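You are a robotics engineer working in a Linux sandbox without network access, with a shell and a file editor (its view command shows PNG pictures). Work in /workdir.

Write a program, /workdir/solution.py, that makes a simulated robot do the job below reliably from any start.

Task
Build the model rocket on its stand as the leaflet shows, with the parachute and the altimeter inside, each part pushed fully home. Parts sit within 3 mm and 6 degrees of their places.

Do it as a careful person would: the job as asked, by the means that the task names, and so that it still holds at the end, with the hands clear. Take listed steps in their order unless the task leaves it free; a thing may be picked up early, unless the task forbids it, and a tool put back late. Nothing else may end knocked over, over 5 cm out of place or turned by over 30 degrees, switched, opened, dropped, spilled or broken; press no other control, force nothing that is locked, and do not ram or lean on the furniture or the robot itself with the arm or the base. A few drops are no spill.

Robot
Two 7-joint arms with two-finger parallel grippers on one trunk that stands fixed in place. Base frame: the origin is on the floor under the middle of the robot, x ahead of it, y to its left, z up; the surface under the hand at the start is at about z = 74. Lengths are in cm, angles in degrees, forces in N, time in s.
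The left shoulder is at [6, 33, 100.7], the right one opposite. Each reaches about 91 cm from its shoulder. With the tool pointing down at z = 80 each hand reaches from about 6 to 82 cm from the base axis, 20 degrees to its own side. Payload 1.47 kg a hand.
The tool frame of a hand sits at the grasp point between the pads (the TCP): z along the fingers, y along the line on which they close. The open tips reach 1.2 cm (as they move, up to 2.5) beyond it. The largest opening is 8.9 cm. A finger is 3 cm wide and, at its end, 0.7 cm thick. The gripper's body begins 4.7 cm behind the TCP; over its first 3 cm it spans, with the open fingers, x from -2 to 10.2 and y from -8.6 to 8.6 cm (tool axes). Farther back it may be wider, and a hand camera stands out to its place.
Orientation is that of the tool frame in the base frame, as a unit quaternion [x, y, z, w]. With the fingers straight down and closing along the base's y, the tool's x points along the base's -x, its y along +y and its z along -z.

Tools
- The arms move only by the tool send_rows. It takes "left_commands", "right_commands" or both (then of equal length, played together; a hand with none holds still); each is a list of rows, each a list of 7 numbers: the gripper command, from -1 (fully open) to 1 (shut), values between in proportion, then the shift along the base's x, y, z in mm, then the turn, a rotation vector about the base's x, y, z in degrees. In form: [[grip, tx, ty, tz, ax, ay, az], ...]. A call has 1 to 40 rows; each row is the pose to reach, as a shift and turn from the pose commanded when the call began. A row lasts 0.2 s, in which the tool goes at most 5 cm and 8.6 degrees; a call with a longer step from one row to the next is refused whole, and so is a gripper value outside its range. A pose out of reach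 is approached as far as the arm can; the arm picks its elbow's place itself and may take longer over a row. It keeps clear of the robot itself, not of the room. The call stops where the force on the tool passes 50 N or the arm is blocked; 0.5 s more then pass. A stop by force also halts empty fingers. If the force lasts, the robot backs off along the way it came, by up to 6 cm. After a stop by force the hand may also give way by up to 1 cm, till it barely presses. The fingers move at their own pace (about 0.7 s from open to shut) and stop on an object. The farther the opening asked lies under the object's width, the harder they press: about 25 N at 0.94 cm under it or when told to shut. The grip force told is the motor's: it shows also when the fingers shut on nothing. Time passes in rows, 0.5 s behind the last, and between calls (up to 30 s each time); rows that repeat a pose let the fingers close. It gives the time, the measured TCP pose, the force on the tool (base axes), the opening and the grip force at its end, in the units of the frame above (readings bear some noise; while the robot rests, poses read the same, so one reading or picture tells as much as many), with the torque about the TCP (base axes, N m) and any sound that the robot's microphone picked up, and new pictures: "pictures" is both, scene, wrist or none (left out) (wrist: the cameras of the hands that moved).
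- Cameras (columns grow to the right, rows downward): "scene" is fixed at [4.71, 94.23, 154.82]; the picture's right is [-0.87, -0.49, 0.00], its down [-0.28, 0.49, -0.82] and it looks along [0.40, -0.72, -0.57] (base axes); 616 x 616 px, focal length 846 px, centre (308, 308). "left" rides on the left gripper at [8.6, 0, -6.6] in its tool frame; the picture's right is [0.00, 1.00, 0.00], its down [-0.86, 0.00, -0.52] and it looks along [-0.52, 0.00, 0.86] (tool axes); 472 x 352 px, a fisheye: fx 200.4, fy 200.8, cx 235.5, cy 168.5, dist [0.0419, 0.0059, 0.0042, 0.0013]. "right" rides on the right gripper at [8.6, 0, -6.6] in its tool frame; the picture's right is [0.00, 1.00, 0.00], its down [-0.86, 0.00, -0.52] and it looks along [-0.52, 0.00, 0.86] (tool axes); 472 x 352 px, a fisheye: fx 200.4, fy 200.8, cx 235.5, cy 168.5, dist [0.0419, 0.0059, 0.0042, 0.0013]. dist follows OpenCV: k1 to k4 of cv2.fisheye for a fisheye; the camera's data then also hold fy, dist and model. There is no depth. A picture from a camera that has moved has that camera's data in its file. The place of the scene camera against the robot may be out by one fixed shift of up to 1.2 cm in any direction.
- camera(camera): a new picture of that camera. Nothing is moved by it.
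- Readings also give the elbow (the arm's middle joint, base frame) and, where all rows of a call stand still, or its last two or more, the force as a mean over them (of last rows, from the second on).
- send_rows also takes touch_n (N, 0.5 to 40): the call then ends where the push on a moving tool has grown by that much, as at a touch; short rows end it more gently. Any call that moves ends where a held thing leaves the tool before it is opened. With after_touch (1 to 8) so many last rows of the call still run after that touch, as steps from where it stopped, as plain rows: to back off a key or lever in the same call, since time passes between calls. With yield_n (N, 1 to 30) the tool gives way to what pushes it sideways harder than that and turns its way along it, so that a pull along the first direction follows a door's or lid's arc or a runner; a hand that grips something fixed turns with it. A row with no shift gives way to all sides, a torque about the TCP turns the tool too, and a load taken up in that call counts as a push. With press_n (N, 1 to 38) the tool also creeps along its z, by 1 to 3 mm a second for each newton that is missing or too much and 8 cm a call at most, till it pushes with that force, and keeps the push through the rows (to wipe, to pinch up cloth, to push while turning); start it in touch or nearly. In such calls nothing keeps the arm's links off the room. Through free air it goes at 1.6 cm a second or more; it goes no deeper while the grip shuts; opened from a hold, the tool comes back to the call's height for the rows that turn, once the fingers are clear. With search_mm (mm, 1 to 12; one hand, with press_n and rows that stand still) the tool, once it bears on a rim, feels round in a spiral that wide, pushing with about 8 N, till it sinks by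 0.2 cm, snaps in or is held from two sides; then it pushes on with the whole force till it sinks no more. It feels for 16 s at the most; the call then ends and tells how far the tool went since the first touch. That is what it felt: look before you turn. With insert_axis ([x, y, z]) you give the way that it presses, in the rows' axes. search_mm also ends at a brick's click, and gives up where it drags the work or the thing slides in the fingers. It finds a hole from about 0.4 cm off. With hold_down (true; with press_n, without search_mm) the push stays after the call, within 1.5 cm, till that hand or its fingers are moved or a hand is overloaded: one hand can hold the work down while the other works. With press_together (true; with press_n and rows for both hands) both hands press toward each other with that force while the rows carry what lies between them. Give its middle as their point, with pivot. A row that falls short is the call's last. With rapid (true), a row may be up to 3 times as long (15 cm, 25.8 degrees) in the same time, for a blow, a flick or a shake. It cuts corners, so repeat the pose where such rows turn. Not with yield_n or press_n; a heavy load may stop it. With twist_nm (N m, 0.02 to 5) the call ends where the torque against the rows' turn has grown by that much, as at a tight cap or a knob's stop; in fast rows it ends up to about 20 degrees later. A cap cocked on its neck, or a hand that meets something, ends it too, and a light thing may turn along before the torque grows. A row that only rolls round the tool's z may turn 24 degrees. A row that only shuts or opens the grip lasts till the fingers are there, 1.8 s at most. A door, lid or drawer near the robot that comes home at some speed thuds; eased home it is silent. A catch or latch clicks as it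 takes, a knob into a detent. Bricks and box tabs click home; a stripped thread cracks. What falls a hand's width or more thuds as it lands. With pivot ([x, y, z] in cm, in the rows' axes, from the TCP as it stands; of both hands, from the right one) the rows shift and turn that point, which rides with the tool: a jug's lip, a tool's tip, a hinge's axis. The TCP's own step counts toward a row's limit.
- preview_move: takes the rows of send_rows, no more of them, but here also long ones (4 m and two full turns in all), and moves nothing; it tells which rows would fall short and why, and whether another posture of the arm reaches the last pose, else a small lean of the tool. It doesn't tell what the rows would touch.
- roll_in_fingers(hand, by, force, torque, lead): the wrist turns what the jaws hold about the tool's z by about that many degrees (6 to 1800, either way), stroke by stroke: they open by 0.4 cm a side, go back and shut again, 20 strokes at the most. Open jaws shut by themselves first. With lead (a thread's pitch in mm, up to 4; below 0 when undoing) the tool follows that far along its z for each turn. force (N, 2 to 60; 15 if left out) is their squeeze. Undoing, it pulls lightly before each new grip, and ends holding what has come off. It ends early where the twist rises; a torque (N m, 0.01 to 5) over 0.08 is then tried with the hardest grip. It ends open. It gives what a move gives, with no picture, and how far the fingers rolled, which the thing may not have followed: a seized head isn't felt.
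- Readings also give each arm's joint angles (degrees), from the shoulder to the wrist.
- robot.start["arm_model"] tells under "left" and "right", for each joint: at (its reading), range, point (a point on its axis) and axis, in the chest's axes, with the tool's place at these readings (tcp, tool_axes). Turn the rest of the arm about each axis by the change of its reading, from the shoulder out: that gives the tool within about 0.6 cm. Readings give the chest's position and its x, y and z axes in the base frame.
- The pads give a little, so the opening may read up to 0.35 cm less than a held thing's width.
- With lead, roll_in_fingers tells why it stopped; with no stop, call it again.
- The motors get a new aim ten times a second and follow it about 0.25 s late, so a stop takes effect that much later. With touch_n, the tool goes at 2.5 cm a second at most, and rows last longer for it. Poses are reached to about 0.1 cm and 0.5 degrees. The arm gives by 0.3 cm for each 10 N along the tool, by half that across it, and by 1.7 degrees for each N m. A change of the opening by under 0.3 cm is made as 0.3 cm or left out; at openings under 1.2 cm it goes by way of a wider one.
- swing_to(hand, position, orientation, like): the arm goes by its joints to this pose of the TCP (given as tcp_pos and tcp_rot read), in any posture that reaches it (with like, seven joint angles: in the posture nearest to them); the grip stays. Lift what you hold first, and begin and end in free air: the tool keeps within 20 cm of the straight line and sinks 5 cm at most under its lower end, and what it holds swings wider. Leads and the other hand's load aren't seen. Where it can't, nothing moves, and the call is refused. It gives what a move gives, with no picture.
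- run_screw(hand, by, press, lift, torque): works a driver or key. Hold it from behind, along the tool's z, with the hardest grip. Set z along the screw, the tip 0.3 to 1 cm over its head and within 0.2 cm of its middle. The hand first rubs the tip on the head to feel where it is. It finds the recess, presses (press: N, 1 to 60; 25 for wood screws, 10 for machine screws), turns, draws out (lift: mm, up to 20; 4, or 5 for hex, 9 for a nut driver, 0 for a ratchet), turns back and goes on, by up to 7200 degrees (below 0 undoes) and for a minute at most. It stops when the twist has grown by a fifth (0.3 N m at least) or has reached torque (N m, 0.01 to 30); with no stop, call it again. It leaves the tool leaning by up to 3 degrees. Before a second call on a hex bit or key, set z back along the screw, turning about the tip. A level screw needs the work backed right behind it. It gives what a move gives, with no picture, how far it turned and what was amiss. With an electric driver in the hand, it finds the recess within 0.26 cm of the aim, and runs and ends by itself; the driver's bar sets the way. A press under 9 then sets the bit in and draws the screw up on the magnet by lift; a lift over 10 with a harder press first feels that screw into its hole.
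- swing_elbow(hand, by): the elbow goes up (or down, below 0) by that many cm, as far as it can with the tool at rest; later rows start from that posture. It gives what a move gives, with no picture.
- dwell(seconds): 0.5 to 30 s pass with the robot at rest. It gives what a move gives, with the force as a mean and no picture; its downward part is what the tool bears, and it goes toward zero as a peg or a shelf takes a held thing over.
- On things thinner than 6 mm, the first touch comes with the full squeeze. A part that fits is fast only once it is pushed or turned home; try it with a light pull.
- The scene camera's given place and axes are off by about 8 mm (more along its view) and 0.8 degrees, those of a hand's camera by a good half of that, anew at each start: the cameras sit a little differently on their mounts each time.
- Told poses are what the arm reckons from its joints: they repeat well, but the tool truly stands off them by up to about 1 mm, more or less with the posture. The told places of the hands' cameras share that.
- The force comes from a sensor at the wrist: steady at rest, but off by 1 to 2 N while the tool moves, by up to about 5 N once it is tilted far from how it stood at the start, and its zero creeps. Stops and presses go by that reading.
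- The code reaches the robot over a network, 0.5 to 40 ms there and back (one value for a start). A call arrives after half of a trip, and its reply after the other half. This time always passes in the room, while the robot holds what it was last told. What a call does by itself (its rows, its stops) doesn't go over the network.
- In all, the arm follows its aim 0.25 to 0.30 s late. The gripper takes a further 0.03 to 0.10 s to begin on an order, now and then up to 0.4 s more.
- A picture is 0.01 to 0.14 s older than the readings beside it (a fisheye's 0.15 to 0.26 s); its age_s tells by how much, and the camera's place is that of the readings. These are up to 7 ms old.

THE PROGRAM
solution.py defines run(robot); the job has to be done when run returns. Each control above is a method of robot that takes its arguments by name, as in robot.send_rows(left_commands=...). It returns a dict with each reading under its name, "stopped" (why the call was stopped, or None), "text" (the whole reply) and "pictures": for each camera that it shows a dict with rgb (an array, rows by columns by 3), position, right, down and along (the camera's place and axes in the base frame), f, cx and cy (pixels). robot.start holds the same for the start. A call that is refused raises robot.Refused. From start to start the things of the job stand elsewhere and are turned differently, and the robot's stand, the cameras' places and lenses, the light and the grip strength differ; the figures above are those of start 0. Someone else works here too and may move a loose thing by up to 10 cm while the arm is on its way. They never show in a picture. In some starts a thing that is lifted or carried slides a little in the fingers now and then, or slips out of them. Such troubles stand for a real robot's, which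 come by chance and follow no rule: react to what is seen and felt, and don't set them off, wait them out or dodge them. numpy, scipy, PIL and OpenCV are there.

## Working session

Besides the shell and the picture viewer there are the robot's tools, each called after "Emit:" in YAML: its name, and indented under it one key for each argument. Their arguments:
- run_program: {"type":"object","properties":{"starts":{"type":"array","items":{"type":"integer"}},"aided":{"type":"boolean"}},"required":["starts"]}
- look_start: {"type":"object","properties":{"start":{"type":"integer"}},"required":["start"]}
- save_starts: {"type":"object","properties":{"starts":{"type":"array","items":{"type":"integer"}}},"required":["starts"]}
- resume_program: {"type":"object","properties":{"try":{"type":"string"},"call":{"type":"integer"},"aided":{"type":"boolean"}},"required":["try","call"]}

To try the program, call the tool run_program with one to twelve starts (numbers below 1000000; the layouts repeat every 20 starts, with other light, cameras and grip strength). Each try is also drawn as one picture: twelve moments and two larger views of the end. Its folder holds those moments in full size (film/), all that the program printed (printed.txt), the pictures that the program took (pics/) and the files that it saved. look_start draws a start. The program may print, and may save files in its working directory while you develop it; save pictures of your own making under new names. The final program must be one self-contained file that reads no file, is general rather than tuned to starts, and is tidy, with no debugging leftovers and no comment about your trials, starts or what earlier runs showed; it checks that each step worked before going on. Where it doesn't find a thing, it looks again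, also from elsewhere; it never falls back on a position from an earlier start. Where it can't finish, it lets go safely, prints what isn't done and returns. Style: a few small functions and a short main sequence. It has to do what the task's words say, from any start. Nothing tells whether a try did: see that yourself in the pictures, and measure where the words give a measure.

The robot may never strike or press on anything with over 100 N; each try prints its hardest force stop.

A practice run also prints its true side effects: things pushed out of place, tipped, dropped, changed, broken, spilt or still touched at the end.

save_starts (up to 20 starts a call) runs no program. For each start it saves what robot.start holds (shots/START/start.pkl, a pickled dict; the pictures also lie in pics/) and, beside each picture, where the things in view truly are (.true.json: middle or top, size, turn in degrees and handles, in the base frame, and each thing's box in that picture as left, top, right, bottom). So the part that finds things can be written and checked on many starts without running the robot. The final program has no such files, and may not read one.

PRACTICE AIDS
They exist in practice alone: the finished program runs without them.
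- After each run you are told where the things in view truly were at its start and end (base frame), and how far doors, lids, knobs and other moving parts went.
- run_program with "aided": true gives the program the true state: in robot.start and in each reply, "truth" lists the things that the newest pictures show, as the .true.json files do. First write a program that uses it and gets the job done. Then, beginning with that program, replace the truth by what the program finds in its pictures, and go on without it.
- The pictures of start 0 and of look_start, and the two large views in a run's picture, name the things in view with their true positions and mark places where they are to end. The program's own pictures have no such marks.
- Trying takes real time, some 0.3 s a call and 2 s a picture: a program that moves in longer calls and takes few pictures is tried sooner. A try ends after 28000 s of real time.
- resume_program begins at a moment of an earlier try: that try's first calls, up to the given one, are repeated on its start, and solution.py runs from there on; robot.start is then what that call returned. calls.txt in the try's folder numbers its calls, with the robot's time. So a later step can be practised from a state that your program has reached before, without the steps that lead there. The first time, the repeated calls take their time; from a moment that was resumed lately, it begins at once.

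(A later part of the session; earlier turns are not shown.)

```bash
cd /workdir; cat d/vision.py d/things.py
```

```text
"""Builds the model rocket: three fins, body tube, parachute, coupler, altimeter, clear tube, nose.

Lengths are in cm, angles in degrees, forces in N. Poses are 4x4 matrices in the base frame.
Everything is found with the two hand cameras, by fitting the parts' outlines to the pictures.
"""
from collections import Counter
from contextlib import suppress
from dataclasses import dataclass
from itertools import islice

import cv2
import numpy as np
from numpy.linalg import inv, norm
from scipy.ndimage import gaussian_filter1d, map_coordinates
from scipy.optimize import least_squares
from scipy.spatial import ConvexHull
from scipy.spatial.transform import Rotation

BENCH = 74.0
UP = np.array([0.0, 0.0, 1.0])
X, Y, Z, ROLL, PITCH, YAW = range(6)


# ---------------------------------------------------------------- geometry

def wrap(angle):
    return (angle + 180) % 360 - 180


def heading(yaw):
    return np.array([np.cos(np.radians(yaw)), np.sin(np.radians(yaw)), 0.0])


def frame(at=(0, 0, 0), yaw=0.0, pitch=0.0, roll=0.0):
    pose = np.eye(4)
    pose[:3, :3] = Rotation.from_euler('ZYX', [yaw, pitch, roll], degrees=True).as_matrix()
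    pose[:3, 3] = at
    return pose


def raised(pose, by):
    return frame(by * UP) @ pose


def nudge(pose, step):
    """The pose after a shift and turn (six numbers) along its own axes."""
    change = frame(step[:3])
    change[:3, :3] = Rotation.from_rotvec(step[3:], degrees=True).as_matrix()
    return pose @ change


def placed(pose, points):
    return np.asarray(points, float) @ pose[:3, :3].T + pose[:3, 3]


def yaw_of(pose):
    return np.degrees(np.arctan2(-pose[0, 1], pose[1, 1]))


def turn_between(a, b):
    return Rotation.from_matrix(b[:3, :3] @ a[:3, :3].T).as_rotvec(degrees=True)


def level(pose):
    """The pose's own axes of shift and turn that keep it level."""
    upward = abs(pose[2, :3]).argmax()
    return [axis for axis in (X, Y, Z) if axis != upward] + [ROLL + upward]


def apart(a, b):
    """Horizontal distance."""
    return norm((np.asarray(a) - b)[..., :2], axis=-1)


def grid(middle, radius, heights=(0,)):
    """Spots on and over the bench, all round the middle."""
    ticks = np.arange(-radius, radius, 0.7)
    return np.array([(middle[0] + x, middle[1] + y, BENCH + z) for x in ticks for y in ticks for z in heights])


def turned(*profile, sides=48):
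    """Corner points of a body of revolution, from (radius, height) pairs."""
    ring = np.array([heading(a) for a in np.arange(sides) * 360 / sides])
    return np.concatenate([radius * ring + height * UP for radius, height in profile])


def plate(corners, thickness):
    """Corner points of an upright plate, from (x, z) pairs."""
    return np.array([(x, y, z) for x, z in corners for y in (-thickness / 2, thickness / 2)])


# ---------------------------------------------------------------- vision

def ramp(value, zero, one):
    return np.clip((value - zero) / (one - zero), 0, 1)


def sample(image, pixels):
    return map_coordinates(image, [pixels[..., 1], pixels[..., 0]], order=1, mode='nearest')


class View:
    """One picture of a hand camera. `mount` is that camera's shared correction (shift, turn)."""

    def __init__(self, picture, mount):
        self.picture, self.mount, self.maps = picture, mount, {}
        axes = np.array([picture['right'], picture['down'], picture['along']]).T
        self.told = frame(picture['position'])
        self.told[:3, :3] = Rotation.from_matrix(axes).as_matrix()
        self.rgb = picture['rgb'].astype(np.float32)
        log = np.log(cv2.GaussianBlur(self.rgb, (0, 0), 0.8) + 8)
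        black = (log.max(2) < np.median(log) - 0.8) & (np.ptp(log, axis=2) < 0.35)
        self.seen = (~black).astype(np.float32)
        below = np.mgrid[-20:21, -20:21, :1].reshape(3, -1).T + [*self.told[:2, 3], BENCH]
        pixels = self.project(below)
        pixels = pixels[self.shows(pixels)]
        bench = np.stack([sample(log[..., k], pixels) for k in range(3)], 1)
        tint = bench - bench[:, 1:2]
        alike = norm(tint[::5, None] - tint, axis=2) < 0.03
        log -= np.median(bench[alike[alike.sum(1).argmax()]], axis=0).astype(np.float32)
        self.warm, self.blue = log[..., 0] - log[..., 1], log[..., 2] - log[..., 1]
        self.light, self.vivid = log.mean(2), np.hypot(self.warm, self.blue)

    def eye(self, mount=None):
        return nudge(self.told, self.mount if mount is None else mount)

    def project(self, points, mount=None):
        eye, lens = self.eye(mount), self.picture
        v = (points - eye[:3, 3]) @ eye[:3, :3]
        off_axis = np.hypot(v[..., 0], v[..., 1]) + 1e-9
        angle = np.arctan2(off_axis, v[..., 2])
        radius = angle * np.polyval([*lens['dist'][::-1], 1], angle ** 2) / off_axis
        return v[..., :2] * radius[..., None] * [lens['f'], lens['fy']] + [lens['cx'], lens['cy']]

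    def inside(self, pixels):
        rows, columns = self.seen.shape
        radius = norm(pixels - [columns / 2, rows / 2], axis=-1)
        return (radius < columns / 2 - 12) & (pixels[..., 1] > 3) & (pixels[..., 1] < rows - 4)

    def shows(self, pixels):
        return self.inside(pixels) & (sample(self.seen, pixels) > 0.5)

    def likeness(self, colour):
        """How much each pixel looks like the named colour, judged against the bench's."""
        if colour not in self.maps:
            self.maps[colour] = COLOURS[colour](self).astype(np.float32)
        return self.maps[colour]

    def hue(self, middle, width):
        return ramp(abs(wrap(np.degrees(np.arctan2(self.blue, self.warm)) - middle)), width + 8, width - 8)


COLOURS = {
    'red': lambda v: v.hue(-2, 18) * ramp(v.warm, 0.35, 0.8),
    'orange': lambda v: v.hue(-36, 24) * ramp(v.warm, 0.38, 0.62),
    'wood': lambda v: v.hue(-50, 20) * ramp(v.vivid, 0.12, 0.3) * ramp(v.warm, 0.6, 0.45),
    'lit wood': lambda v: 1.3 * v.likeness('wood') * np.exp(v.light),
    'blue': lambda v: v.hue(125, 28) * ramp(v.vivid, 0.25, 0.6),
    'green': lambda v: v.hue(-140, 25) * ramp(v.vivid, 0.15, 0.4),
    'capped green': lambda v: np.maximum(v.likeness('green'), ramp(v.light, -0.3, -0.5) * cv2.dilate(v.likeness('green'), np.ones((25, 25)))),
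    'grey': lambda v: ramp(v.vivid, 0.32, 0.15),
    'white': lambda v: ramp(v.warm, 0.025, 0.06) * ramp(v.vivid, 0.35, 0.2),
    'clear': lambda v: ramp(v.warm, -0.025, -0.06) * ramp(v.vivid, 0.35, 0.2),
    'bench': lambda v: ramp(v.vivid, 0.07, 0.04) * ramp(v.light, 0.3, 0.2),
    'dark': lambda v: -2 * v.light,
}


class Piece:
    """A convex piece of a thing: its corner points, and the colour inside its outline."""

    def __init__(self, colour, corners):
        self.colour, self.corners = colour, corners
        self.faces = ConvexHull(corners, qhull_options='QJ').equations

    def hides(self, points, eye):
        toward = (eye - points) / norm(eye - points, axis=1, keepdims=True)
        probes = points[:, None] + toward[:, None] * np.array([[0.25], [0.7], [2.0]])
        return ((probes @ self.faces[:, :3].T + self.faces[:, 3]).max(2) < -0.05).any(1)

    def silhouette(self, view, pose):
        """Points round the outline (in the thing's frame), their pixels and outward normals."""
        rays = placed(pose, self.corners) - view.eye()[:3, 3]
        rays = Rotation.align_vectors([UP], [rays.mean(0)])[0].apply(rays)
        flat = rays[:, :2] / np.maximum(rays[:, 2:], 0.5) * view.picture['f']
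        hull = cv2.convexHull(flat.astype(np.float32), returnPoints=False).ravel()
        hull = np.append(hull, hull[0])
        along = np.append(0, np.cumsum(norm(np.diff(flat[hull], axis=0), axis=1)))
        stops = np.linspace(0, along[-1], int(np.clip(along[-1] / 1.5, 12, 110)), endpoint=False)
        points, ahead = (np.stack([np.interp(s, along, self.corners[hull, k]) for k in range(3)], 1)
                         for s in (stops, stops + 0.1))
        pixels = view.project(placed(pose, points))
        normals = (view.project(placed(pose, ahead)) - pixels)[:, ::-1] * [1, -1]
        normals /= norm(normals, axis=1, keepdims=True) + 1e-9
        return points, pixels, normals * np.sign(np.sum((pixels - pixels.mean(0)) * normals))


def outlines(view, pieces, pose):
    """Piece by piece, the stretches of outline that the view can show."""
    eye = placed(inv(pose), view.eye()[:3, 3])
    shapes = {piece: piece.silhouette(view, pose) for piece in pieces}
    for piece, (points, pixels, normals) in shapes.items():
        keep = view.inside(pixels)
        for other, (_, rim, outward) in shapes.items():
            if other is not piece and other.colour == piece.colour:
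                keep &= ((pixels[:, None] - rim) * outward).sum(2).max(1) > -0.2
            elif other is not piece:
                keep &= ~other.hides(points, eye)
        yield piece.colour, points[keep], pixels[keep], normals[keep]


def edges(view, pieces, pose, reach):
    """For each outline point, the best edge within `reach` pixels across it, and whether there is one."""
    found = []
    steps = np.arange(-reach - 2.5, reach + 2.6, 0.5)
    for colour, points, pixels, normals in outlines(view, pieces, pose):
        scan = pixels[:, None] + steps[:, None] * normals[:, None]
        rgb = np.stack([sample(view.rgb[..., k], scan) for k in range(3)], -1)
        slope = gaussian_filter1d(gaussian_filter1d(rgb, 1.6, axis=1, order=1), 0.7, axis=0)
        slope = 2 * norm(slope, axis=2)
        like = sample(view.likeness(colour), scan)
        here = slope[:, 4:-4]
        worth = here / (here + 8) * ramp(like[:, :-8] - like[:, 8:], 0.1, 0.6)
        worth *= (here >= slope[:, 3:-5]) & (here > slope[:, 5:-3])
        best = (worth * (1 - 0.5 * (steps[4:-4] / (reach + 0.5)) ** 2)).argmax(1)
        row = np.arange(len(best))
        a, b, c = (slope[row, best + k] for k in (3, 4, 5))
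        shift = steps[best + 4] + np.clip(0.25 * (a - c) / (a - 2 * b + c - 1e-6), -0.25, 0.25)
        found.append((points, pixels + shift[:, None] * normals, normals, worth[row, best] > 0.15))
    return [np.concatenate(column) for column in zip(*found)]


def fit(views, pieces, pose, free, reaches=(6, 3, 2), calibrate=False):
    """Moves `pose` along its `free` axes till the outlines lie on edges; also gives the share that does.

    With `calibrate`, the camera's mount is corrected along with it.
    """
    for reach in reaches:
        matches = [edges(view, pieces, pose, reach) for view in views]

        def moved(x):
            step = np.zeros(6)
            step[free] = x[:len(free)]
            return nudge(pose, step)

        def misses(x):
            mount = x[-6:] if calibrate else None
            return np.concatenate([((view.project(placed(moved(x), points[ok]), mount) - pixels[ok]) * normals[ok]).sum(1)
                                   for view, (points, pixels, normals, ok) in zip(views, matches)] + [0.3 * x])

        start = np.append(np.zeros(len(free)), views[0].mount if calibrate else [])
        result = least_squares(misses, start, loss='cauchy', f_scale=reach / 5, max_nfev=25)
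        pose = moved(result.x)
        if calibrate:
            views[0].mount[:] = result.x[-6:]
    count = sum(len(match[0]) for match in matches)
    return pose, np.sum(abs(result.fun[:-len(start)]) < 1) / max(count, 12)


def unexplained(view, colour, others):
    """The colour's likeness, but not where other things are known to show it."""
    likeness = np.clip(view.likeness(colour), 0, 1)
    for other in others:
        for piece in other.pieces:
            pixels = view.project(placed(other.pose, piece.corners))
            if piece.colour == colour and view.inside(pixels).any():
                cv2.fillConvexPoly(likeness, cv2.convexHull(pixels.round().astype(np.int32)), 0)
    return likeness


def votes(views, maps, probes, weights):
    """For each row of probe points, the weighted sum of the maps there, as a mean over the views that show it."""
    total, count = 0, 0.3
    for view, likeness in zip(views, maps):
        pixels = view.project(probes)
        shown = view.shows(pixels[:, weights > 0]).mean(1) > 0.3
        total, count = total + shown * (sample(likeness, pixels) @ weights), count + shown
    return total / count


def guesses(views, thing, spots, attitudes, others):
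    """Poses in which the thing's colour fills its shape and stops at its border, each with its vote, the best first."""
    for other in others:
        spots = spots[other.distance(spots + 0.5 * UP) > 0.3]
    maps = [unexplained(view, thing.colour or thing.pieces[0].colour, others) for view in views]
    blobs = [cv2.dilate(cv2.blur(likeness, (7, 7)), np.ones((15, 15))) - cv2.blur(likeness, (61, 61)) for likeness in maps]
    spots = spots[np.argsort(-votes(views, blobs, spots[:, None] + UP, np.ones(1)))[:max(1200, 40000 // len(attitudes))]]
    arms = (thing.corners - thing.middle)[::1 + len(thing.corners) // 15]
    probes = thing.middle + np.concatenate([0.45 * arms, 0.8 * arms, arms + 1.2 * arms / (abs(arms).max(0) + 1e-9)])
    weights = np.repeat([0.5, 0.5, -0.7], len(arms)) / len(arms)
    scores = np.array([votes(views, maps, spots[:, None] + placed(a, probes), weights) for a in attitudes])
    while scores.size and scores.max() > 0.15:
        turn, spot = np.unravel_index(scores.argmax(), scores.shape)
        yield frame(spots[spot]) @ attitudes[turn], scores[turn, spot]
        alike = [norm(turn_between(attitudes[turn], a)) < 50 for a in attitudes]
        scores[np.ix_(alike, norm(spots - spots[spot], axis=1) < 3)] = 0


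def locate(views, thing, spots, others, fallen=False, rough=None):
    """The pose of the thing at one of the spots, or None. If it may have fallen, it may lie or lean any way."""
    best, best_score = None, 0
    found = list(islice(guesses(views, thing, spots, thing.attitudes(fallen), others), 10 if fallen else 4))
    for guess, vote in found + ([] if rough is None else [(rough, 0.4)]):
        pose, share = fit(views, thing.pieces, guess, level(guess), (14, 7, 3, 2))
        if fallen:
            leaning, its_share = fit(views, thing.pieces, pose, list(range(6)), (12, 8, 5, 3, 2))
            if 0.85 * its_share > share or guess[2, 3] > BENCH + 0.1 + thing.underside(guess):
                pose, share = leaning, 0.85 * its_share
        strayed = apart(spots, placed(pose, thing.middle)).min() > 0.7 or pose[2, 3] - thing.underside(pose) < BENCH - 0.8
        if share > (0.3 if rough is None else 0.38) and share * vote ** 0.3 > best_score and not strayed:
            best, best_score = pose, share * vote ** 0.3
        if fallen: note('      guess', thing.name, placed(pose, thing.middle), pose[:3, 2], 'vote', vote, 'share', share, its_share, strayed)  #D
    return best


# ---------------------------------------------------------------- the things

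DISC = Piece('lit wood', turned((4.6, 1.0)))
BORE = Piece('dark', turned((0.9, 8.8)))
SLOTS = [Piece('grey', placed(frame(yaw=yaw), plate([(1.85, 1.2), (2.49, 1.2), (2.49, 6.8), (1.85, 6.8)], 1.29)))
         for yaw in (0, 120, 240)]


@dataclass(eq=False)
class Thing:
    name: str
    pieces: list                # with its foot at the origin
    hold: tuple = (0, 0, 0)     # where the TCP goes to take it from its top
    seat: float = 0.0           # its foot's height over the bench in the rocket
    mouth: float = 0.0          # the height at which its foot enters
    push: float = 12.0          # what presses it home; 0 if it is let fall to its seat
    slot: float = None          # a fin's direction from the rocket's axis
    round: bool = True
    rolls: tuple = (0, 40, 90)     # the ways in which it can come to rest that look different
    colour: str = None          # by which it is sought, if not that of its first piece
    ridges: tuple = ()          # corner points of what stands out from its pieces
    pose: np.ndarray = None     # None while its place isn't known

    def __post_init__(self):
        self.corners = np.concatenate([piece.corners for piece in self.pieces])
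        self.middle = (self.corners.min(0) + self.corners.max(0)) / 2
        self.solids = [np.unique(ConvexHull(np.vstack([corners, corners * [1, 1, 0]])).equations.round(3), axis=0)
                       for corners in (self.corners, *self.ridges)]

    def centre(self):
        return placed(self.pose, self.middle)

    def top(self):
        return placed(self.pose, self.corners)[:, 2].max()

    def distance(self, points):
        points = placed(inv(self.pose), points)
        return np.min([(points @ faces[:, :3].T + faces[:, 3]).max(1) for faces in self.solids], 0)

    def underside(self, pose):
        """How far it reaches under the origin of that pose."""
        return max(-(self.corners @ pose[2, :3]).min(), 0)

    def width(self, hand):
        """Between the fingers of a hand that has this pose in the thing's frame."""
        return np.ptp(self.corners @ hand[:3, 1])

    def attitudes(self, fallen):
        """Its poses at rest over the origin."""
        poses = [frame(yaw=yaw, roll=roll) for roll in (self.rolls if fallen else [0])
                 for yaw in range(0, 360, 360 if self.round and roll % 180 == 0 else 15)]
        return [frame(self.underside(pose) * UP - placed(pose, self.middle) * [1, 1, 0]) @ pose for pose in poses]


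def fixtures():
    return (Thing('stand', [DISC]), Thing('tail', [Piece('grey', turned((2.4, 8.8)))]),
            Thing('fin holder', [Piece('lit wood', plate([(-4, 0.8), (0, 0.8), (4, 0.8)], 14))], round=False,
                  ridges=[plate([(-2.3, 1.7), (2.3, 1.7)], 1.2) + (0, y, 0) for y in (-4.5, 0, 4.5)]))


def rocket_parts():
    """In the leaflet's order."""
    fin = [Piece('red', plate([(0.1, 0), (5.8, 0), (5.8, 1.7), (0.8, 5), (0.1, 5)], 0.4)),
           Piece('red', plate([(0, 0), (0.3, 0), (0.3, 5), (0, 5)], 0.8))]
    tube = [Piece('white', turned((2.16, 0), (2.16, 9))), Piece('dark', turned((1.93, 9))),
            Piece('red', turned((2.16, 1.35), (2.16, 2.05))), Piece('red', turned((2.16, 6.93), (2.16, 7.63)))]
    parachute = [Piece('orange', turned((1.25, 0), (1.6, 0.6), (1.6, 4.36), (1.48, 4.8)))]
    coupler = [Piece('blue', turned((1.72, 0), (1.92, 0.4), (1.92, 3.1), (1.8, 3.47))),
               Piece('blue', turned((2.15, 1.2), (2.15, 2.4))), Piece('dark', turned((1.17, 3.47)))]
    altimeter = [Piece('green', turned((1.09, 0), (1.09, 2.68))), Piece('dark', turned((1.09, 2.68), (1.09, 3.24))),
                 Piece('red', turned((0.27, 3.3)))]
    nose = [Piece('red', turned((2.15, 1.25), (2.13, 3.2), (2.0, 4.2), (1.69, 5.2), (1.17, 6.2), (0.64, 7.0), (0.05, 7.75))),
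            Piece('red', turned((1.72, 0), (1.92, 0.4), (1.92, 1.25)))]
    return [
        *(Thing(f'fin {n + 1}', fin, (2.6, 0, 3.76), 1.7, 6.8, 6.0, 120 * n, False, (0, 90, -90)) for n in range(3)),
        Thing('body tube', tube, (0, 0, 7.0), 6.8, 8.8),
        Thing('parachute', parachute, (0, 0, 5.3), 8.8, 15.8, 0.0),
        Thing('coupler', coupler, (0, 0, 3.7), 14.6, 15.8, rolls=(0, 40, 90, 180)),
        Thing('altimeter', altimeter, (0, 0, 3.9), 17.0, 18.1, 6.0, rolls=(0, 40, 90, 180), colour='capped green'),
        Thing('clear tube', [Piece('clear', turned((2.14, 0), (2.14, 5.6)))], (0, 0, 4.2), 17.0, 18.1),
        Thing('nose cone', nose, (0, 0, 3.75), 21.35, 22.6),
    ]
```

```bash
cd /workdir; cat d/arms.py; sed -n 1,330p d/job.py
```

```text
# ---------------------------------------------------------------- the arms

WIDEST = 8.88
SPARE = 1.6                             # by which open fingers are wider than the thing
FLIP = np.diag([-1.0, 1.0, -1.0])       # between the tool's axes and the hand's (z up, x away from the camera)


class Trouble(Exception):
    """A step did not work out."""


class OutOfReach(Trouble):
    """An arm fell short of where it was sent."""


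def tip_length(gap):
    return np.sqrt(5.5 ** 2 - (gap / 2 - 0.89) ** 2) - 3.0


def hand_shape(gap):
    """Points that fill the gripper, in the hand's frame: fingers, knuckles, camera, housing and its bracket."""
    tips, side = -tip_length(gap), gap / 2
    boxes = [((-1.5, side, tips), (1.5, side + 1.2, 2)), ((-1.5, -side - 1.2, tips), (1.5, -side, 2)),
             ((-2, -side - 4.2, tips + 4), (2, side + 4.2, 7)), ((-10.2, -4, 4.7), (2, 4, 11)),
             ((-4.5, -5.5, 7.7), (4.5, 5.5, 22)), ((4.5, -3, 9.5), (7.5, 3, 16))]
    return np.concatenate([np.stack(np.meshgrid(*np.linspace(low, high, 5).T), -1).reshape(-1, 3) for low, high in boxes])


class Arm:
    """One arm. `pose` is where the hand is, `aim` where it was told to be, `hold` the pose of its load in the hand.

    `axis` is the rocket's place and turn as this arm reckons them.
    """

    def __init__(self, robot, side):
        self.robot, self.side, self.sign = robot, side, 1 if side == 'left' else -1
        self.centre = np.array([6.0, 33.0 * self.sign, 76.0])     # of the ball that the hand reaches, pointing down
        self.home = frame((44, 40 * self.sign, 116), 60 * self.sign)
        self.mount, self.opening = np.zeros(6), WIDEST
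        self.load = self.hold = self.axis = None
        self.read(robot.start)
        self.aim = self.pose

    def read(self, reply):
        self.pose = frame(reply[f'{self.side}_tcp_pos'])
        self.pose[:3, :3] = Rotation.from_quat(reply[f'{self.side}_tcp_rot']).as_matrix() @ FLIP
        self.force = np.array(reply[f'{self.side}_wrist_force'])
        self.gap = reply[f'{self.side}_finger_gap']
        self.wrist = reply[f'{self.side}_joint angles'][6]

    def held(self):
        return self.pose @ self.hold

    def look(self):
        return View(self.robot.camera(camera=self.side)['pictures'][self.side], self.mount)

    def swing_home(self):
        """By the joints, which also brings the elbow back in: on long ways it strays toward the walls."""
        quaternion = Rotation.from_matrix(self.home[:3, :3] @ FLIP).as_quat()
        self.read(self.robot.swing_to(hand=self.side, position=self.home[:3, 3].tolist(),
                                      orientation=quaternion.tolist(), like=[-10, -15, 0, 100, 0, 94, -130]))
        self.aim = self.pose

    def row(self, pose):
        return np.array([*(10 * (pose - self.aim)[:3, 3]), *turn_between(self.aim, pose)])

    def commands(self, rows):
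        return {f'{self.side}_commands': [[1 - 2 * self.opening / WIDEST, *map(float, row)] for row in rows]}

    def move(self, pose, step=None, rest=3, **options):
        """Goes straight to the pose, by `step` a row; tells whether the hand got there."""
        row = self.row(pose)
        count = min(int(max(norm(row[:3]) / 10 / (step or (2 if self.load else 4)), norm(row[3:]) / 8)) + 1, 36)
        reply = self.robot.send_rows(**self.commands(row * min(k / count, 1) for k in range(1, count + rest + 1)), **options)
        self.read(reply)
        self.aim = pose
        miss = self.row(self.pose)
        there = not reply['stopped'] and norm(miss[:3]) < 5 and norm(miss[3:]) < 2
        pressing = norm(self.force) > 1.5
        if reply['stopped'] or not (there or pressing):
            self.aim = self.pose
        elif rest and not pressing:
            self.aim = frame(0.04 * miss[:3]) @ pose
            self.aim[:3, :3] = Rotation.from_rotvec(0.4 * miss[3:], degrees=True).as_matrix() @ pose[:3, :3]
        if not there and not pressing and not reply['stopped']: note('   short', self.side, pose[:3, 3], yaw_of(pose), miss)  #D
        if self.load and (self.gap < 0.2 or 'left the tool' in (reply['stopped'] or '')):
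            lost, self.load.pose, self.load = self.load, None, None
            raise Trouble(f'the {lost.name} slipped out of the fingers')
        if reply['stopped'] and 'touch_n' not in options:
            raise Trouble(f'the {self.side} arm met something')
        return there

    def carry(self, pose, **options):
        """Takes the held thing straight to the pose."""
        return self.move(pose @ inv(self.hold), **options)

    def grip(self, opening):
        self.opening = min(opening, WIDEST)
        self.move(self.aim)

    def twist(self, pose):
        """Roughly the last joint's angle with the hand at this pose."""
        x, y, _ = pose[:3, 3] - self.centre
        return wrap(self.sign * (yaw_of(pose) - np.degrees(np.arctan2(y, x))) - 177)

    def strain(self, pose):
        """How near the pose lies to the arm's limits: 0 is easy, 1 is about the end."""
        reach = norm(pose[:3, 3] + 24 * (pose[:3, 2] - UP) - self.centre)
        return max(ramp(abs(self.twist(pose)), 130, 180), 3 * ramp(reach, 66, 81), 3 * ramp(self.sign * pose[1, 3], -16, -34))

    def route(self, pose, height):
        """Up to `height`, across with the hand upright and turning the way that the wrist can, and down to the pose."""
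        start, end = (raised(p, max(height - p[2, 3], 0)) for p in (self.aim, pose))
        for p in (start, end):
            arm = p[:3, 3] - self.centre
            p[:2, 3] -= arm[:2] * max(1 - np.sqrt(max(70 ** 2 - arm[2] ** 2, 1)) / apart(arm, 0), 0)
        turn = wrap(yaw_of(end) - yaw_of(start))
        turn += 360 * round((self.sign * (self.twist(pose) - self.wrist) - turn) / 360)
        across = [frame((start + part * (end - start))[:3, 3], yaw_of(start) + part * turn)
                  for part in np.linspace(0, 1, int(abs(turn) / 120) + 2)]
        return [start, *across, end, pose]

    def reaches(self, pose, height):
        reply = self.robot.preview_move(**self.commands(self.row(p) for p in self.route(pose, height)))
        if 'fall short' in reply['text']: note('   preview', self.side, pose[:3, 3], yaw_of(pose), reply['text'][:200])  #D
        return 'fall short' not in reply['text']

    def travel(self, pose, height):
        for p in self.route(pose, height)[:-1]:
            if norm(self.row(p)) > 5 and not self.move(p, rest=0) and norm((self.pose - p)[:3, 3]) + norm(turn_between(self.pose, p)) / 3 > 5:
                raise OutOfReach(f'the {self.side} arm does not get through')
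        if not self.move(pose):
            raise OutOfReach(f'the {self.side} arm does not get there')


# ---------------------------------------------------------------- the bench

class Bench:
    """The arms, the things, the parts that are still to be fitted, and the first pictures."""

    def __init__(self, robot):
        self.arms = [Arm(robot, 'left'), Arm(robot, 'right')]
        self.stand, self.tail, self.holder = fixtures()
        self.parts = rocket_parts()
        self.todo, self.views = list(self.parts), []

    def others(self, thing):
        return [t for t in [self.stand, self.tail, self.holder, *self.parts] if t is not thing and t.pose is not None]

    def other_arm(self, arm):
        return self.arms[arm is self.arms[0]]

    def safe_height(self, arm, *poses):
        """The lowest height at which the hand, with its load, passes over all that is near its way."""
        way = np.linspace(poses[0][:3, 3], poses[-1][:3, 3], 20)
        tops = [t.top() for t in self.others(arm.load) if apart(way, t.centre()).min() < 15]
        return max(tops + [BENCH + 6]) + 3.5 + (arm.load.underside(arm.hold) - arm.hold[2, 3] if arm.load else 1)

    def park(self, *arms):
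        for arm in arms or self.arms:
            if not arm.load and norm(arm.row(arm.home)) > 20:
                arm.move(arm.route(arm.home, max(self.safe_height(arm, arm.pose, arm.home) + 5, 103))[0], rest=1)
                arm.swing_home()

    def go(self, arm, pose):
        """Takes the hand there, once the other one is out of the way."""
        self.park(self.other_arm(arm))
        arm.travel(pose, self.safe_height(arm, arm.pose, pose))

    def look(self, arm, pose):
        """A picture from that pose, or from as near as the hand gets."""
        with suppress(OutOfReach):
            self.go(arm, pose)
        view = arm.look()
        self.views = (self.views + [view])[:20]
        return view

    def seen_free(self, points):
        """For each point, whether pictures show the bare bench right through it."""
        pixels = [view.project(points) for view in self.views]
        return sum(view.shows(p) * sample(view.likeness('bench'), p) for view, p in zip(self.views, pixels)) > 1.3

    def spots(self, heights=(0,)):
        """Where a thing may be: on the bench as it was seen, and in the gaps that things made in it."""
        spots = grid((45, 0), 50)
        bare = cv2.medianBlur(self.seen_free(spots).reshape(round(len(spots) ** 0.5), -1).astype(np.uint8), 3)
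        bare = cv2.morphologyEx(bare, cv2.MORPH_CLOSE, np.ones((19, 19))).ravel() > 0
        return np.vstack([spots[bare] + height * UP for height in heights])

    def room(self, points, thing):
        """How far the points stay off all but this thing."""
        return min([t.distance(points).min() for t in self.others(thing) if apart(points, t.centre()).min() < 16] + [9])


# ---------------------------------------------------------------- finding things

def survey(bench, turn=0):
    """Pictures of the whole bench, three by each hand."""
    bench.park()
    stations = [(38, 29, 20), (48, 8, 20), (42, 12, 170)]
    return [bench.look(arm, frame((x, arm.sign * y, 108), arm.sign * (yaw + turn))) for arm in bench.arms for x, y, yaw in stations]


def surveys(bench, views):
    """These pictures, then new ones from other sides."""
    yield views
    for turn in (50, 100):
        yield survey(bench, turn)


def look_round(bench, point):
    """Close pictures of the point from four sides; from higher up where something unknown stands behind it."""
    bench.park()
    arm = min(bench.arms, key=lambda arm: apart(arm.centre, point))
    behind = np.array([[*point[:2], BENCH + 10] + 14 * heading(yaw) for yaw in range(-90, 91, 10)])
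    height = max(bench.safe_height(arm, frame(point)), point[2] + 11, BENCH + (12 if bench.seen_free(behind).all() else 27))
    return [bench.look(arm, frame((*point[:2], height), arm.sign * yaw) @ frame((-2, 0, 0))) for yaw in (30, 115, 200, 285)]


def seek(bench, thing, views, fallen):
    """Searches the whole bench for the thing and measures it from close by; gives those pictures."""
    others, heights = bench.others(thing), (0, 2) if fallen else (0,)
    spots = bench.spots(heights)
    on_rocket = grid(bench.tail.pose[:3, 3], 4, np.arange(1, thing.mouth + 1)).reshape(-1, 3)
    for views in surveys(bench, views):
        rough = locate(views, thing, np.vstack([spots, on_rocket]), others, fallen)
        if rough is not None:
            middle = placed(rough, thing.middle)
            views = look_round(bench, middle)
            thing.pose = locate(views, thing, np.vstack([grid(middle, 4, heights), on_rocket]), others, fallen, rough)
            note('seek', thing.name, middle, err(thing))  #D
            if thing.pose is not None:
                return views
            spots = spots[apart(spots, middle) > 4]
    raise Trouble(f'the {thing.name} was not found')


def calibrate(bench, arm):
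    """Corrects the camera's mount from pictures all round the stand, and measures the tail and its slots."""
    bench.park()
    ring = [(30, 0, 0, 88), (30, 7, 0, 88), (90, 4, 4, 90), (150, 8, 0, 87), (190, 0, 0, 96), (240, 2, -4, 88), (270, 8, 0, 88)]
    pose = frame(bench.stand.pose[:3, 3])
    views = [bench.look(arm, frame((*pose[:2, 3], z), arm.sign * yaw) @ frame((ahead, aside, 0))) for yaw, ahead, aside, z in ring]
    pose, _ = fit(views, [DISC], pose, [X, Y], (16, 8), calibrate=True)
    pose, share = fit(views, [DISC, BORE], pose, [X, Y], calibrate=True)
    if share < 0.4:
        raise Trouble('the stand could not be measured')
    turns = [fit(views, SLOTS, frame(pose[:3, 3], yaw), [YAW]) for yaw in range(-60, 60, 10)]
    arm.axis = bench.stand.pose = bench.tail.pose = max(turns, key=lambda result: result[1])[0]
    note('calibrated', arm.side, share, arm.mount, arm.axis[:3, 3], yaw_of(arm.axis), max(t[1] for t in turns))  #D


def find_fins(bench, views):
    """Finds the holder, which may stand either way round, and the fins in it; the next fin is the last to get one."""
    fins = [thing for thing in bench.todo if not thing.round]
    views = seek(bench, bench.holder, views, fallen=False)
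    rows = [[fit(views, fins[0].pieces, bench.holder.pose @ frame(yaw=way) @ frame((-2.78, y, 0.8)), [X, Y], (4, 2))
             for y in (4.5, 0, -4.5)] for way in (0, 180)]
    row = max(rows, key=lambda fits: sum(share for _, share in fits))
    note('fins', np.array([[share for _, share in fits] for fits in rows]).ravel())  #D
    poses = [pose for pose, share in row if share > 0.25]
    for fin, pose in zip(fins[::-1], poses + [None] * 3):
        fin.pose = pose


def first_look(bench):
    """Finds the stand, calibrates both cameras on it, and finds the parts as they stand."""
    first = survey(bench)
    for views in surveys(bench, first):
        bench.stand.pose = locate(views, bench.stand, bench.spots(), [])
        if bench.stand.pose is not None:
            break
    else:
        raise Trouble('the stand was not found')
    for arm in bench.arms[::-1]:
        calibrate(bench, arm)
    find_fins(bench, first)
    for part in bench.todo:
        if part.round:
            part.pose = locate(first, part, bench.spots(), bench.others(part))
            note('found', part.name, err(part))  #D
    find_missing(bench, first)


def find_missing(bench, views):
    for part in bench.todo:
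        if part.pose is None:
            seek(bench, part, views, fallen=True)


def take_stock(bench):
    """Looks the bench over again, and finds whatever has moved or fallen."""
    if bench.todo[0].pose is None and seated(bench, bench.todo[0]):
        bench.todo.pop(0)
    views = survey(bench)
    for part in bench.todo:
        if part.pose is not None: note('   stock', part.name, fit(views, part.pieces, part.pose, level(part.pose), (3, 2))[1], err(part))  #D
        if part.pose is not None and fit(views, part.pieces, part.pose, level(part.pose), (3, 2))[1] < 0.25:
            part.pose = None
    if any(part.pose is None and not part.round for part in bench.todo):
        find_fins(bench, views)
    find_missing(bench, views)


# ---------------------------------------------------------------- picking up and putting down

def seat_of(arm, thing):
    return frame(arm.axis[:3, 3] + thing.seat * UP) if thing.round else arm.axis @ frame(yaw=thing.slot) @ frame((2.02, 0, thing.seat))


def side_grasps(thing):
    """Poses of the fingertips on a fallen thing: at its foot, which leaves its top free, or on both its ends."""
    if thing.round:
        foot = [frame((0.9 * sine, 0, thing.hold[2] - 2.6 - 1.5 * sine), pitch=-angle)
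                for angle, sine in ((90, 1), (110, 0.94), (135, 0.7))]
        ends = [frame((0.9, 0, thing.middle[2]), pitch=-90)]
    else:
        foot = [frame((2.9, 0.38 * face, z), 90 * face, -angle) for face in (1, -1) for z in (0.3, 1, 1.8) for angle in (70, 90, 110)]
        ends = [frame((1.2, 0.38 * face, 2.5), 90 * face, -90) for face in (1, -1)]
    return [tips @ frame(yaw=yaw + turn) for places, yaw in ((foot, 0), (ends, 90)) for tips in places for turn in (0, 180)]


def grasps(thing):
    """The ways to take the thing from above, each as the thing's pose and the hand's pose in it."""
    hands = [frame(thing.hold, 180, lean) for lean in ((0, -20) if thing.round else (0,))]
    hands += [tips @ frame(tip_length(thing.width(tips)) * UP) for tips in side_grasps(thing) if thing.width(tips) < WIDEST - SPARE]
    poses = [thing.pose @ frame(yaw=spin) for spin in range(0, 360, 15 if thing.round else 360)]
    return [(pose, hand) for pose in poses for hand in hands if (pose @ hand)[2, 2] > 0.65]


def by_top(hand):
    return hand[2, 2] > 0.5


def by_ends(hand):
    return abs(hand[2, 1]) > 0.5


def hover(thing, hand):
    """The hand's pose in the thing's frame from which it comes down on it."""
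    return hand @ frame((placed(inv(hand), thing.corners)[:, 2].max() + 4.5) * UP)


def drag(bench, thing):
    """Draws the thing into the open under the shut fingertips."""
    corners, shape, middle = placed(thing.pose, thing.corners), hand_shape(0), thing.centre()
    arm = min(bench.arms, key=lambda arm: apart(arm.centre, middle))
    way = max((heading(yaw) for yaw in range(0, 360, 15)), key=lambda way: sum(
        bench.room(corners + k * way, thing) + 3 * bench.seen_free(corners + (k + 4) * way).mean() for k in (1, 3, 6)))
    hands = [frame(middle + way * k + tip_length(0) * UP, yaw) for k in (0, 0.8) for yaw in range(0, 360, 15)]
    hand = min(hands, key=lambda h: 4 * ramp(bench.room(placed(h, shape), thing), 2, -1) + arm.strain(h))
    note('DRAG', thing.name, middle, way, bench.room(placed(hand, shape), thing))  #D
    arm.opening = 0
    bench.go(arm, raised(hand, thing.top() - middle[2] + 2))
    thing.pose = None
    arm.move(raised(hand, -0.3), step=0.4, touch_n=2.5)
    arm.move(frame(6 * way) @ arm.aim, step=0.5, press_n=3)
    arm.move(raised(arm.aim, 6), step=1)
    arm.opening = WIDEST


def best_grasp(bench, thing):
    """The arm and the grasp with the most room, well within reach. Where there is none, the thing is moved."""
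    options = []
    for pose, hand in grasps(thing):
        shape, at = hand_shape(thing.width(hand) + SPARE), pose @ hand
        points = np.vstack([placed(at, shape), placed(pose @ hover(thing, hand), shape)])
        room, unknown = bench.room(points, thing), np.mean(~bench.seen_free(points[points[:, 2] < at[2, 3] + 8]))
        if room < (0.2 if by_top(hand) else -0.2) or points[:, 2].min() < BENCH:
            continue
        for arm in bench.arms:
            fitter = arm if by_top(hand) else bench.other_arm(arm)
            strain = arm.strain(at) + (0 if thing.round else fitter.strain(seat_of(fitter, thing) @ frame(thing.hold, 180)))
            way = apart(arm.centre, at[:3, 3]) / 200 + abs(arm.twist(at) + 60) / 1000
            cost = 4 * ramp(room, 2, 0) ** 2 + 4 * unknown + 10 * (1 - at[2, 2]) + 2 * strain + way + 3 * by_ends(hand)
            options.append((cost, arm, pose, hand))
    bench.park()
    for cost, arm, pose, hand in sorted(options, key=lambda option: option[0])[:20]:
        if arm.reaches(pose @ hand, 90):
            note('grasp', thing.name, arm.side, 'yaw', yaw_of(pose @ hand), 'up', (pose @ hand)[2, 2], 'rel', hand[2, 2], 'cost', cost, 'room', bench.room(placed(pose @ hand, hand_shape(thing.width(hand) + SPARE)), thing))  #D
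            return arm, pose, hand
    drag(bench, thing)
    raise Trouble(f'there was no room to take the {thing.name}')


def confirm(thing, view, hand, reaches):
    """Corrects the thing's pose from a picture by the hand that is about to take it."""
    pose, share = fit([view], thing.pieces, thing.pose, level(inv(hand)), reaches)
    step = (inv(thing.pose) @ pose)[:3, 3]  #D
    moved, thing.pose = norm((pose - thing.pose)[:3, 3]), pose
    note('   confirm', thing.name, share, step, err(thing))  #D
    if share < 0.3 or moved > 1.5:
        thing.pose = None
        raise Trouble(f'the {thing.name} is not where it was')


def take(bench, arm, thing, hand):
    """Comes down on the thing, checking its place on the way, and shuts the fingers on it."""
    above, width = hover(thing, hand), thing.width(hand)
    arm.opening = width + SPARE
    bench.go(arm, thing.pose @ above)
    confirm(thing, arm.look(), hand, (10, 5, 3, 2))
    arm.move(thing.pose @ above @ frame(-1.5 * UP))
    arm.move(thing.pose @ hand, step=1, touch_n=4)
    if norm((arm.pose - thing.pose @ hand)[:3, 3]) > 0.5:
        thing.pose = None
        raise Trouble(f'the fingers met something at the {thing.name}')
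    confirm(thing, arm.look(), hand, (6, 3, 2))
    arm.grip(0)
    note('   shut', arm.gap, arm.force)  #D
    if not -0.65 < arm.gap - width < 0.3:
        thing.pose = None
        raise Trouble(f'the fingers did not get the {thing.name}')
    arm.load, arm.hold = thing, inv(hand)
    arm.hold[[X, Z], 3] += (placed(inv(arm.pose), thing.centre()) - placed(arm.hold, thing.middle))[[X, Z]]


def hand_over(bench, giver):
    """Holds out a thing that had fallen over, for the other hand to take by its top; gives that arm."""
    thing, taker = giver.load, bench.other_arm(giver)
    tip = np.clip(np.degrees(np.arctan2(-giver.hold[0, 2], giver.hold[2, 2])), -115, 115)
    meeting = frame((42, -10 * giver.sign, 100 + abs(tip) / 10), 90 * np.sign(tip) * giver.sign)
    bench.go(giver, meeting)
    giver.move(meeting @ frame(pitch=tip))
    thing.pose = giver.held()
    take(bench, taker, thing, frame(thing.hold, 180))
    giver.load = None
    giver.grip(giver.gap + SPARE)
    giver.move(giver.aim @ frame(25 * UP))
    giver.move(giver.aim @ frame(pitch=-tip))
    return taker


def lift(bench, thing):
    """Takes the thing up in whichever way it can be had; gives the arm."""
    arm, thing.pose, hand = best_grasp(bench, thing)
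    take(bench, arm, thing, hand)
    arm.move(raised(arm.aim, 2), step=0.7)
    return arm


def pick(bench, thing):
    """Gives an arm that holds the thing by its top."""
    arm = lift(bench, thing)
    if by_ends(inv(arm.hold)):
        raise Trouble(f'the {thing.name} has to be taken anew')
    return arm if by_top(arm.hold) else hand_over(bench, arm)


def touch(arm, pose, way, step):
    """Moves the held thing along `way` till it meets something, which it should at `pose`; notes how it has slid."""
    if arm.carry(frame(way) @ pose, step=step, touch_n=2.5):
        return False
    slid = way * (way @ (arm.held() - pose)[:3, 3])
    arm.hold = inv(arm.pose) @ frame(-slid) @ arm.held()
    note('   touch', -slid @ pose[:3, :3], arm.force)  #D
    return True


def withdraw(arm, rise):
    """Opens the fingers and lifts them clear."""
    arm.load = None
    arm.grip(max(arm.gap + SPARE if arm.opening == 0 else 0, arm.opening))
```

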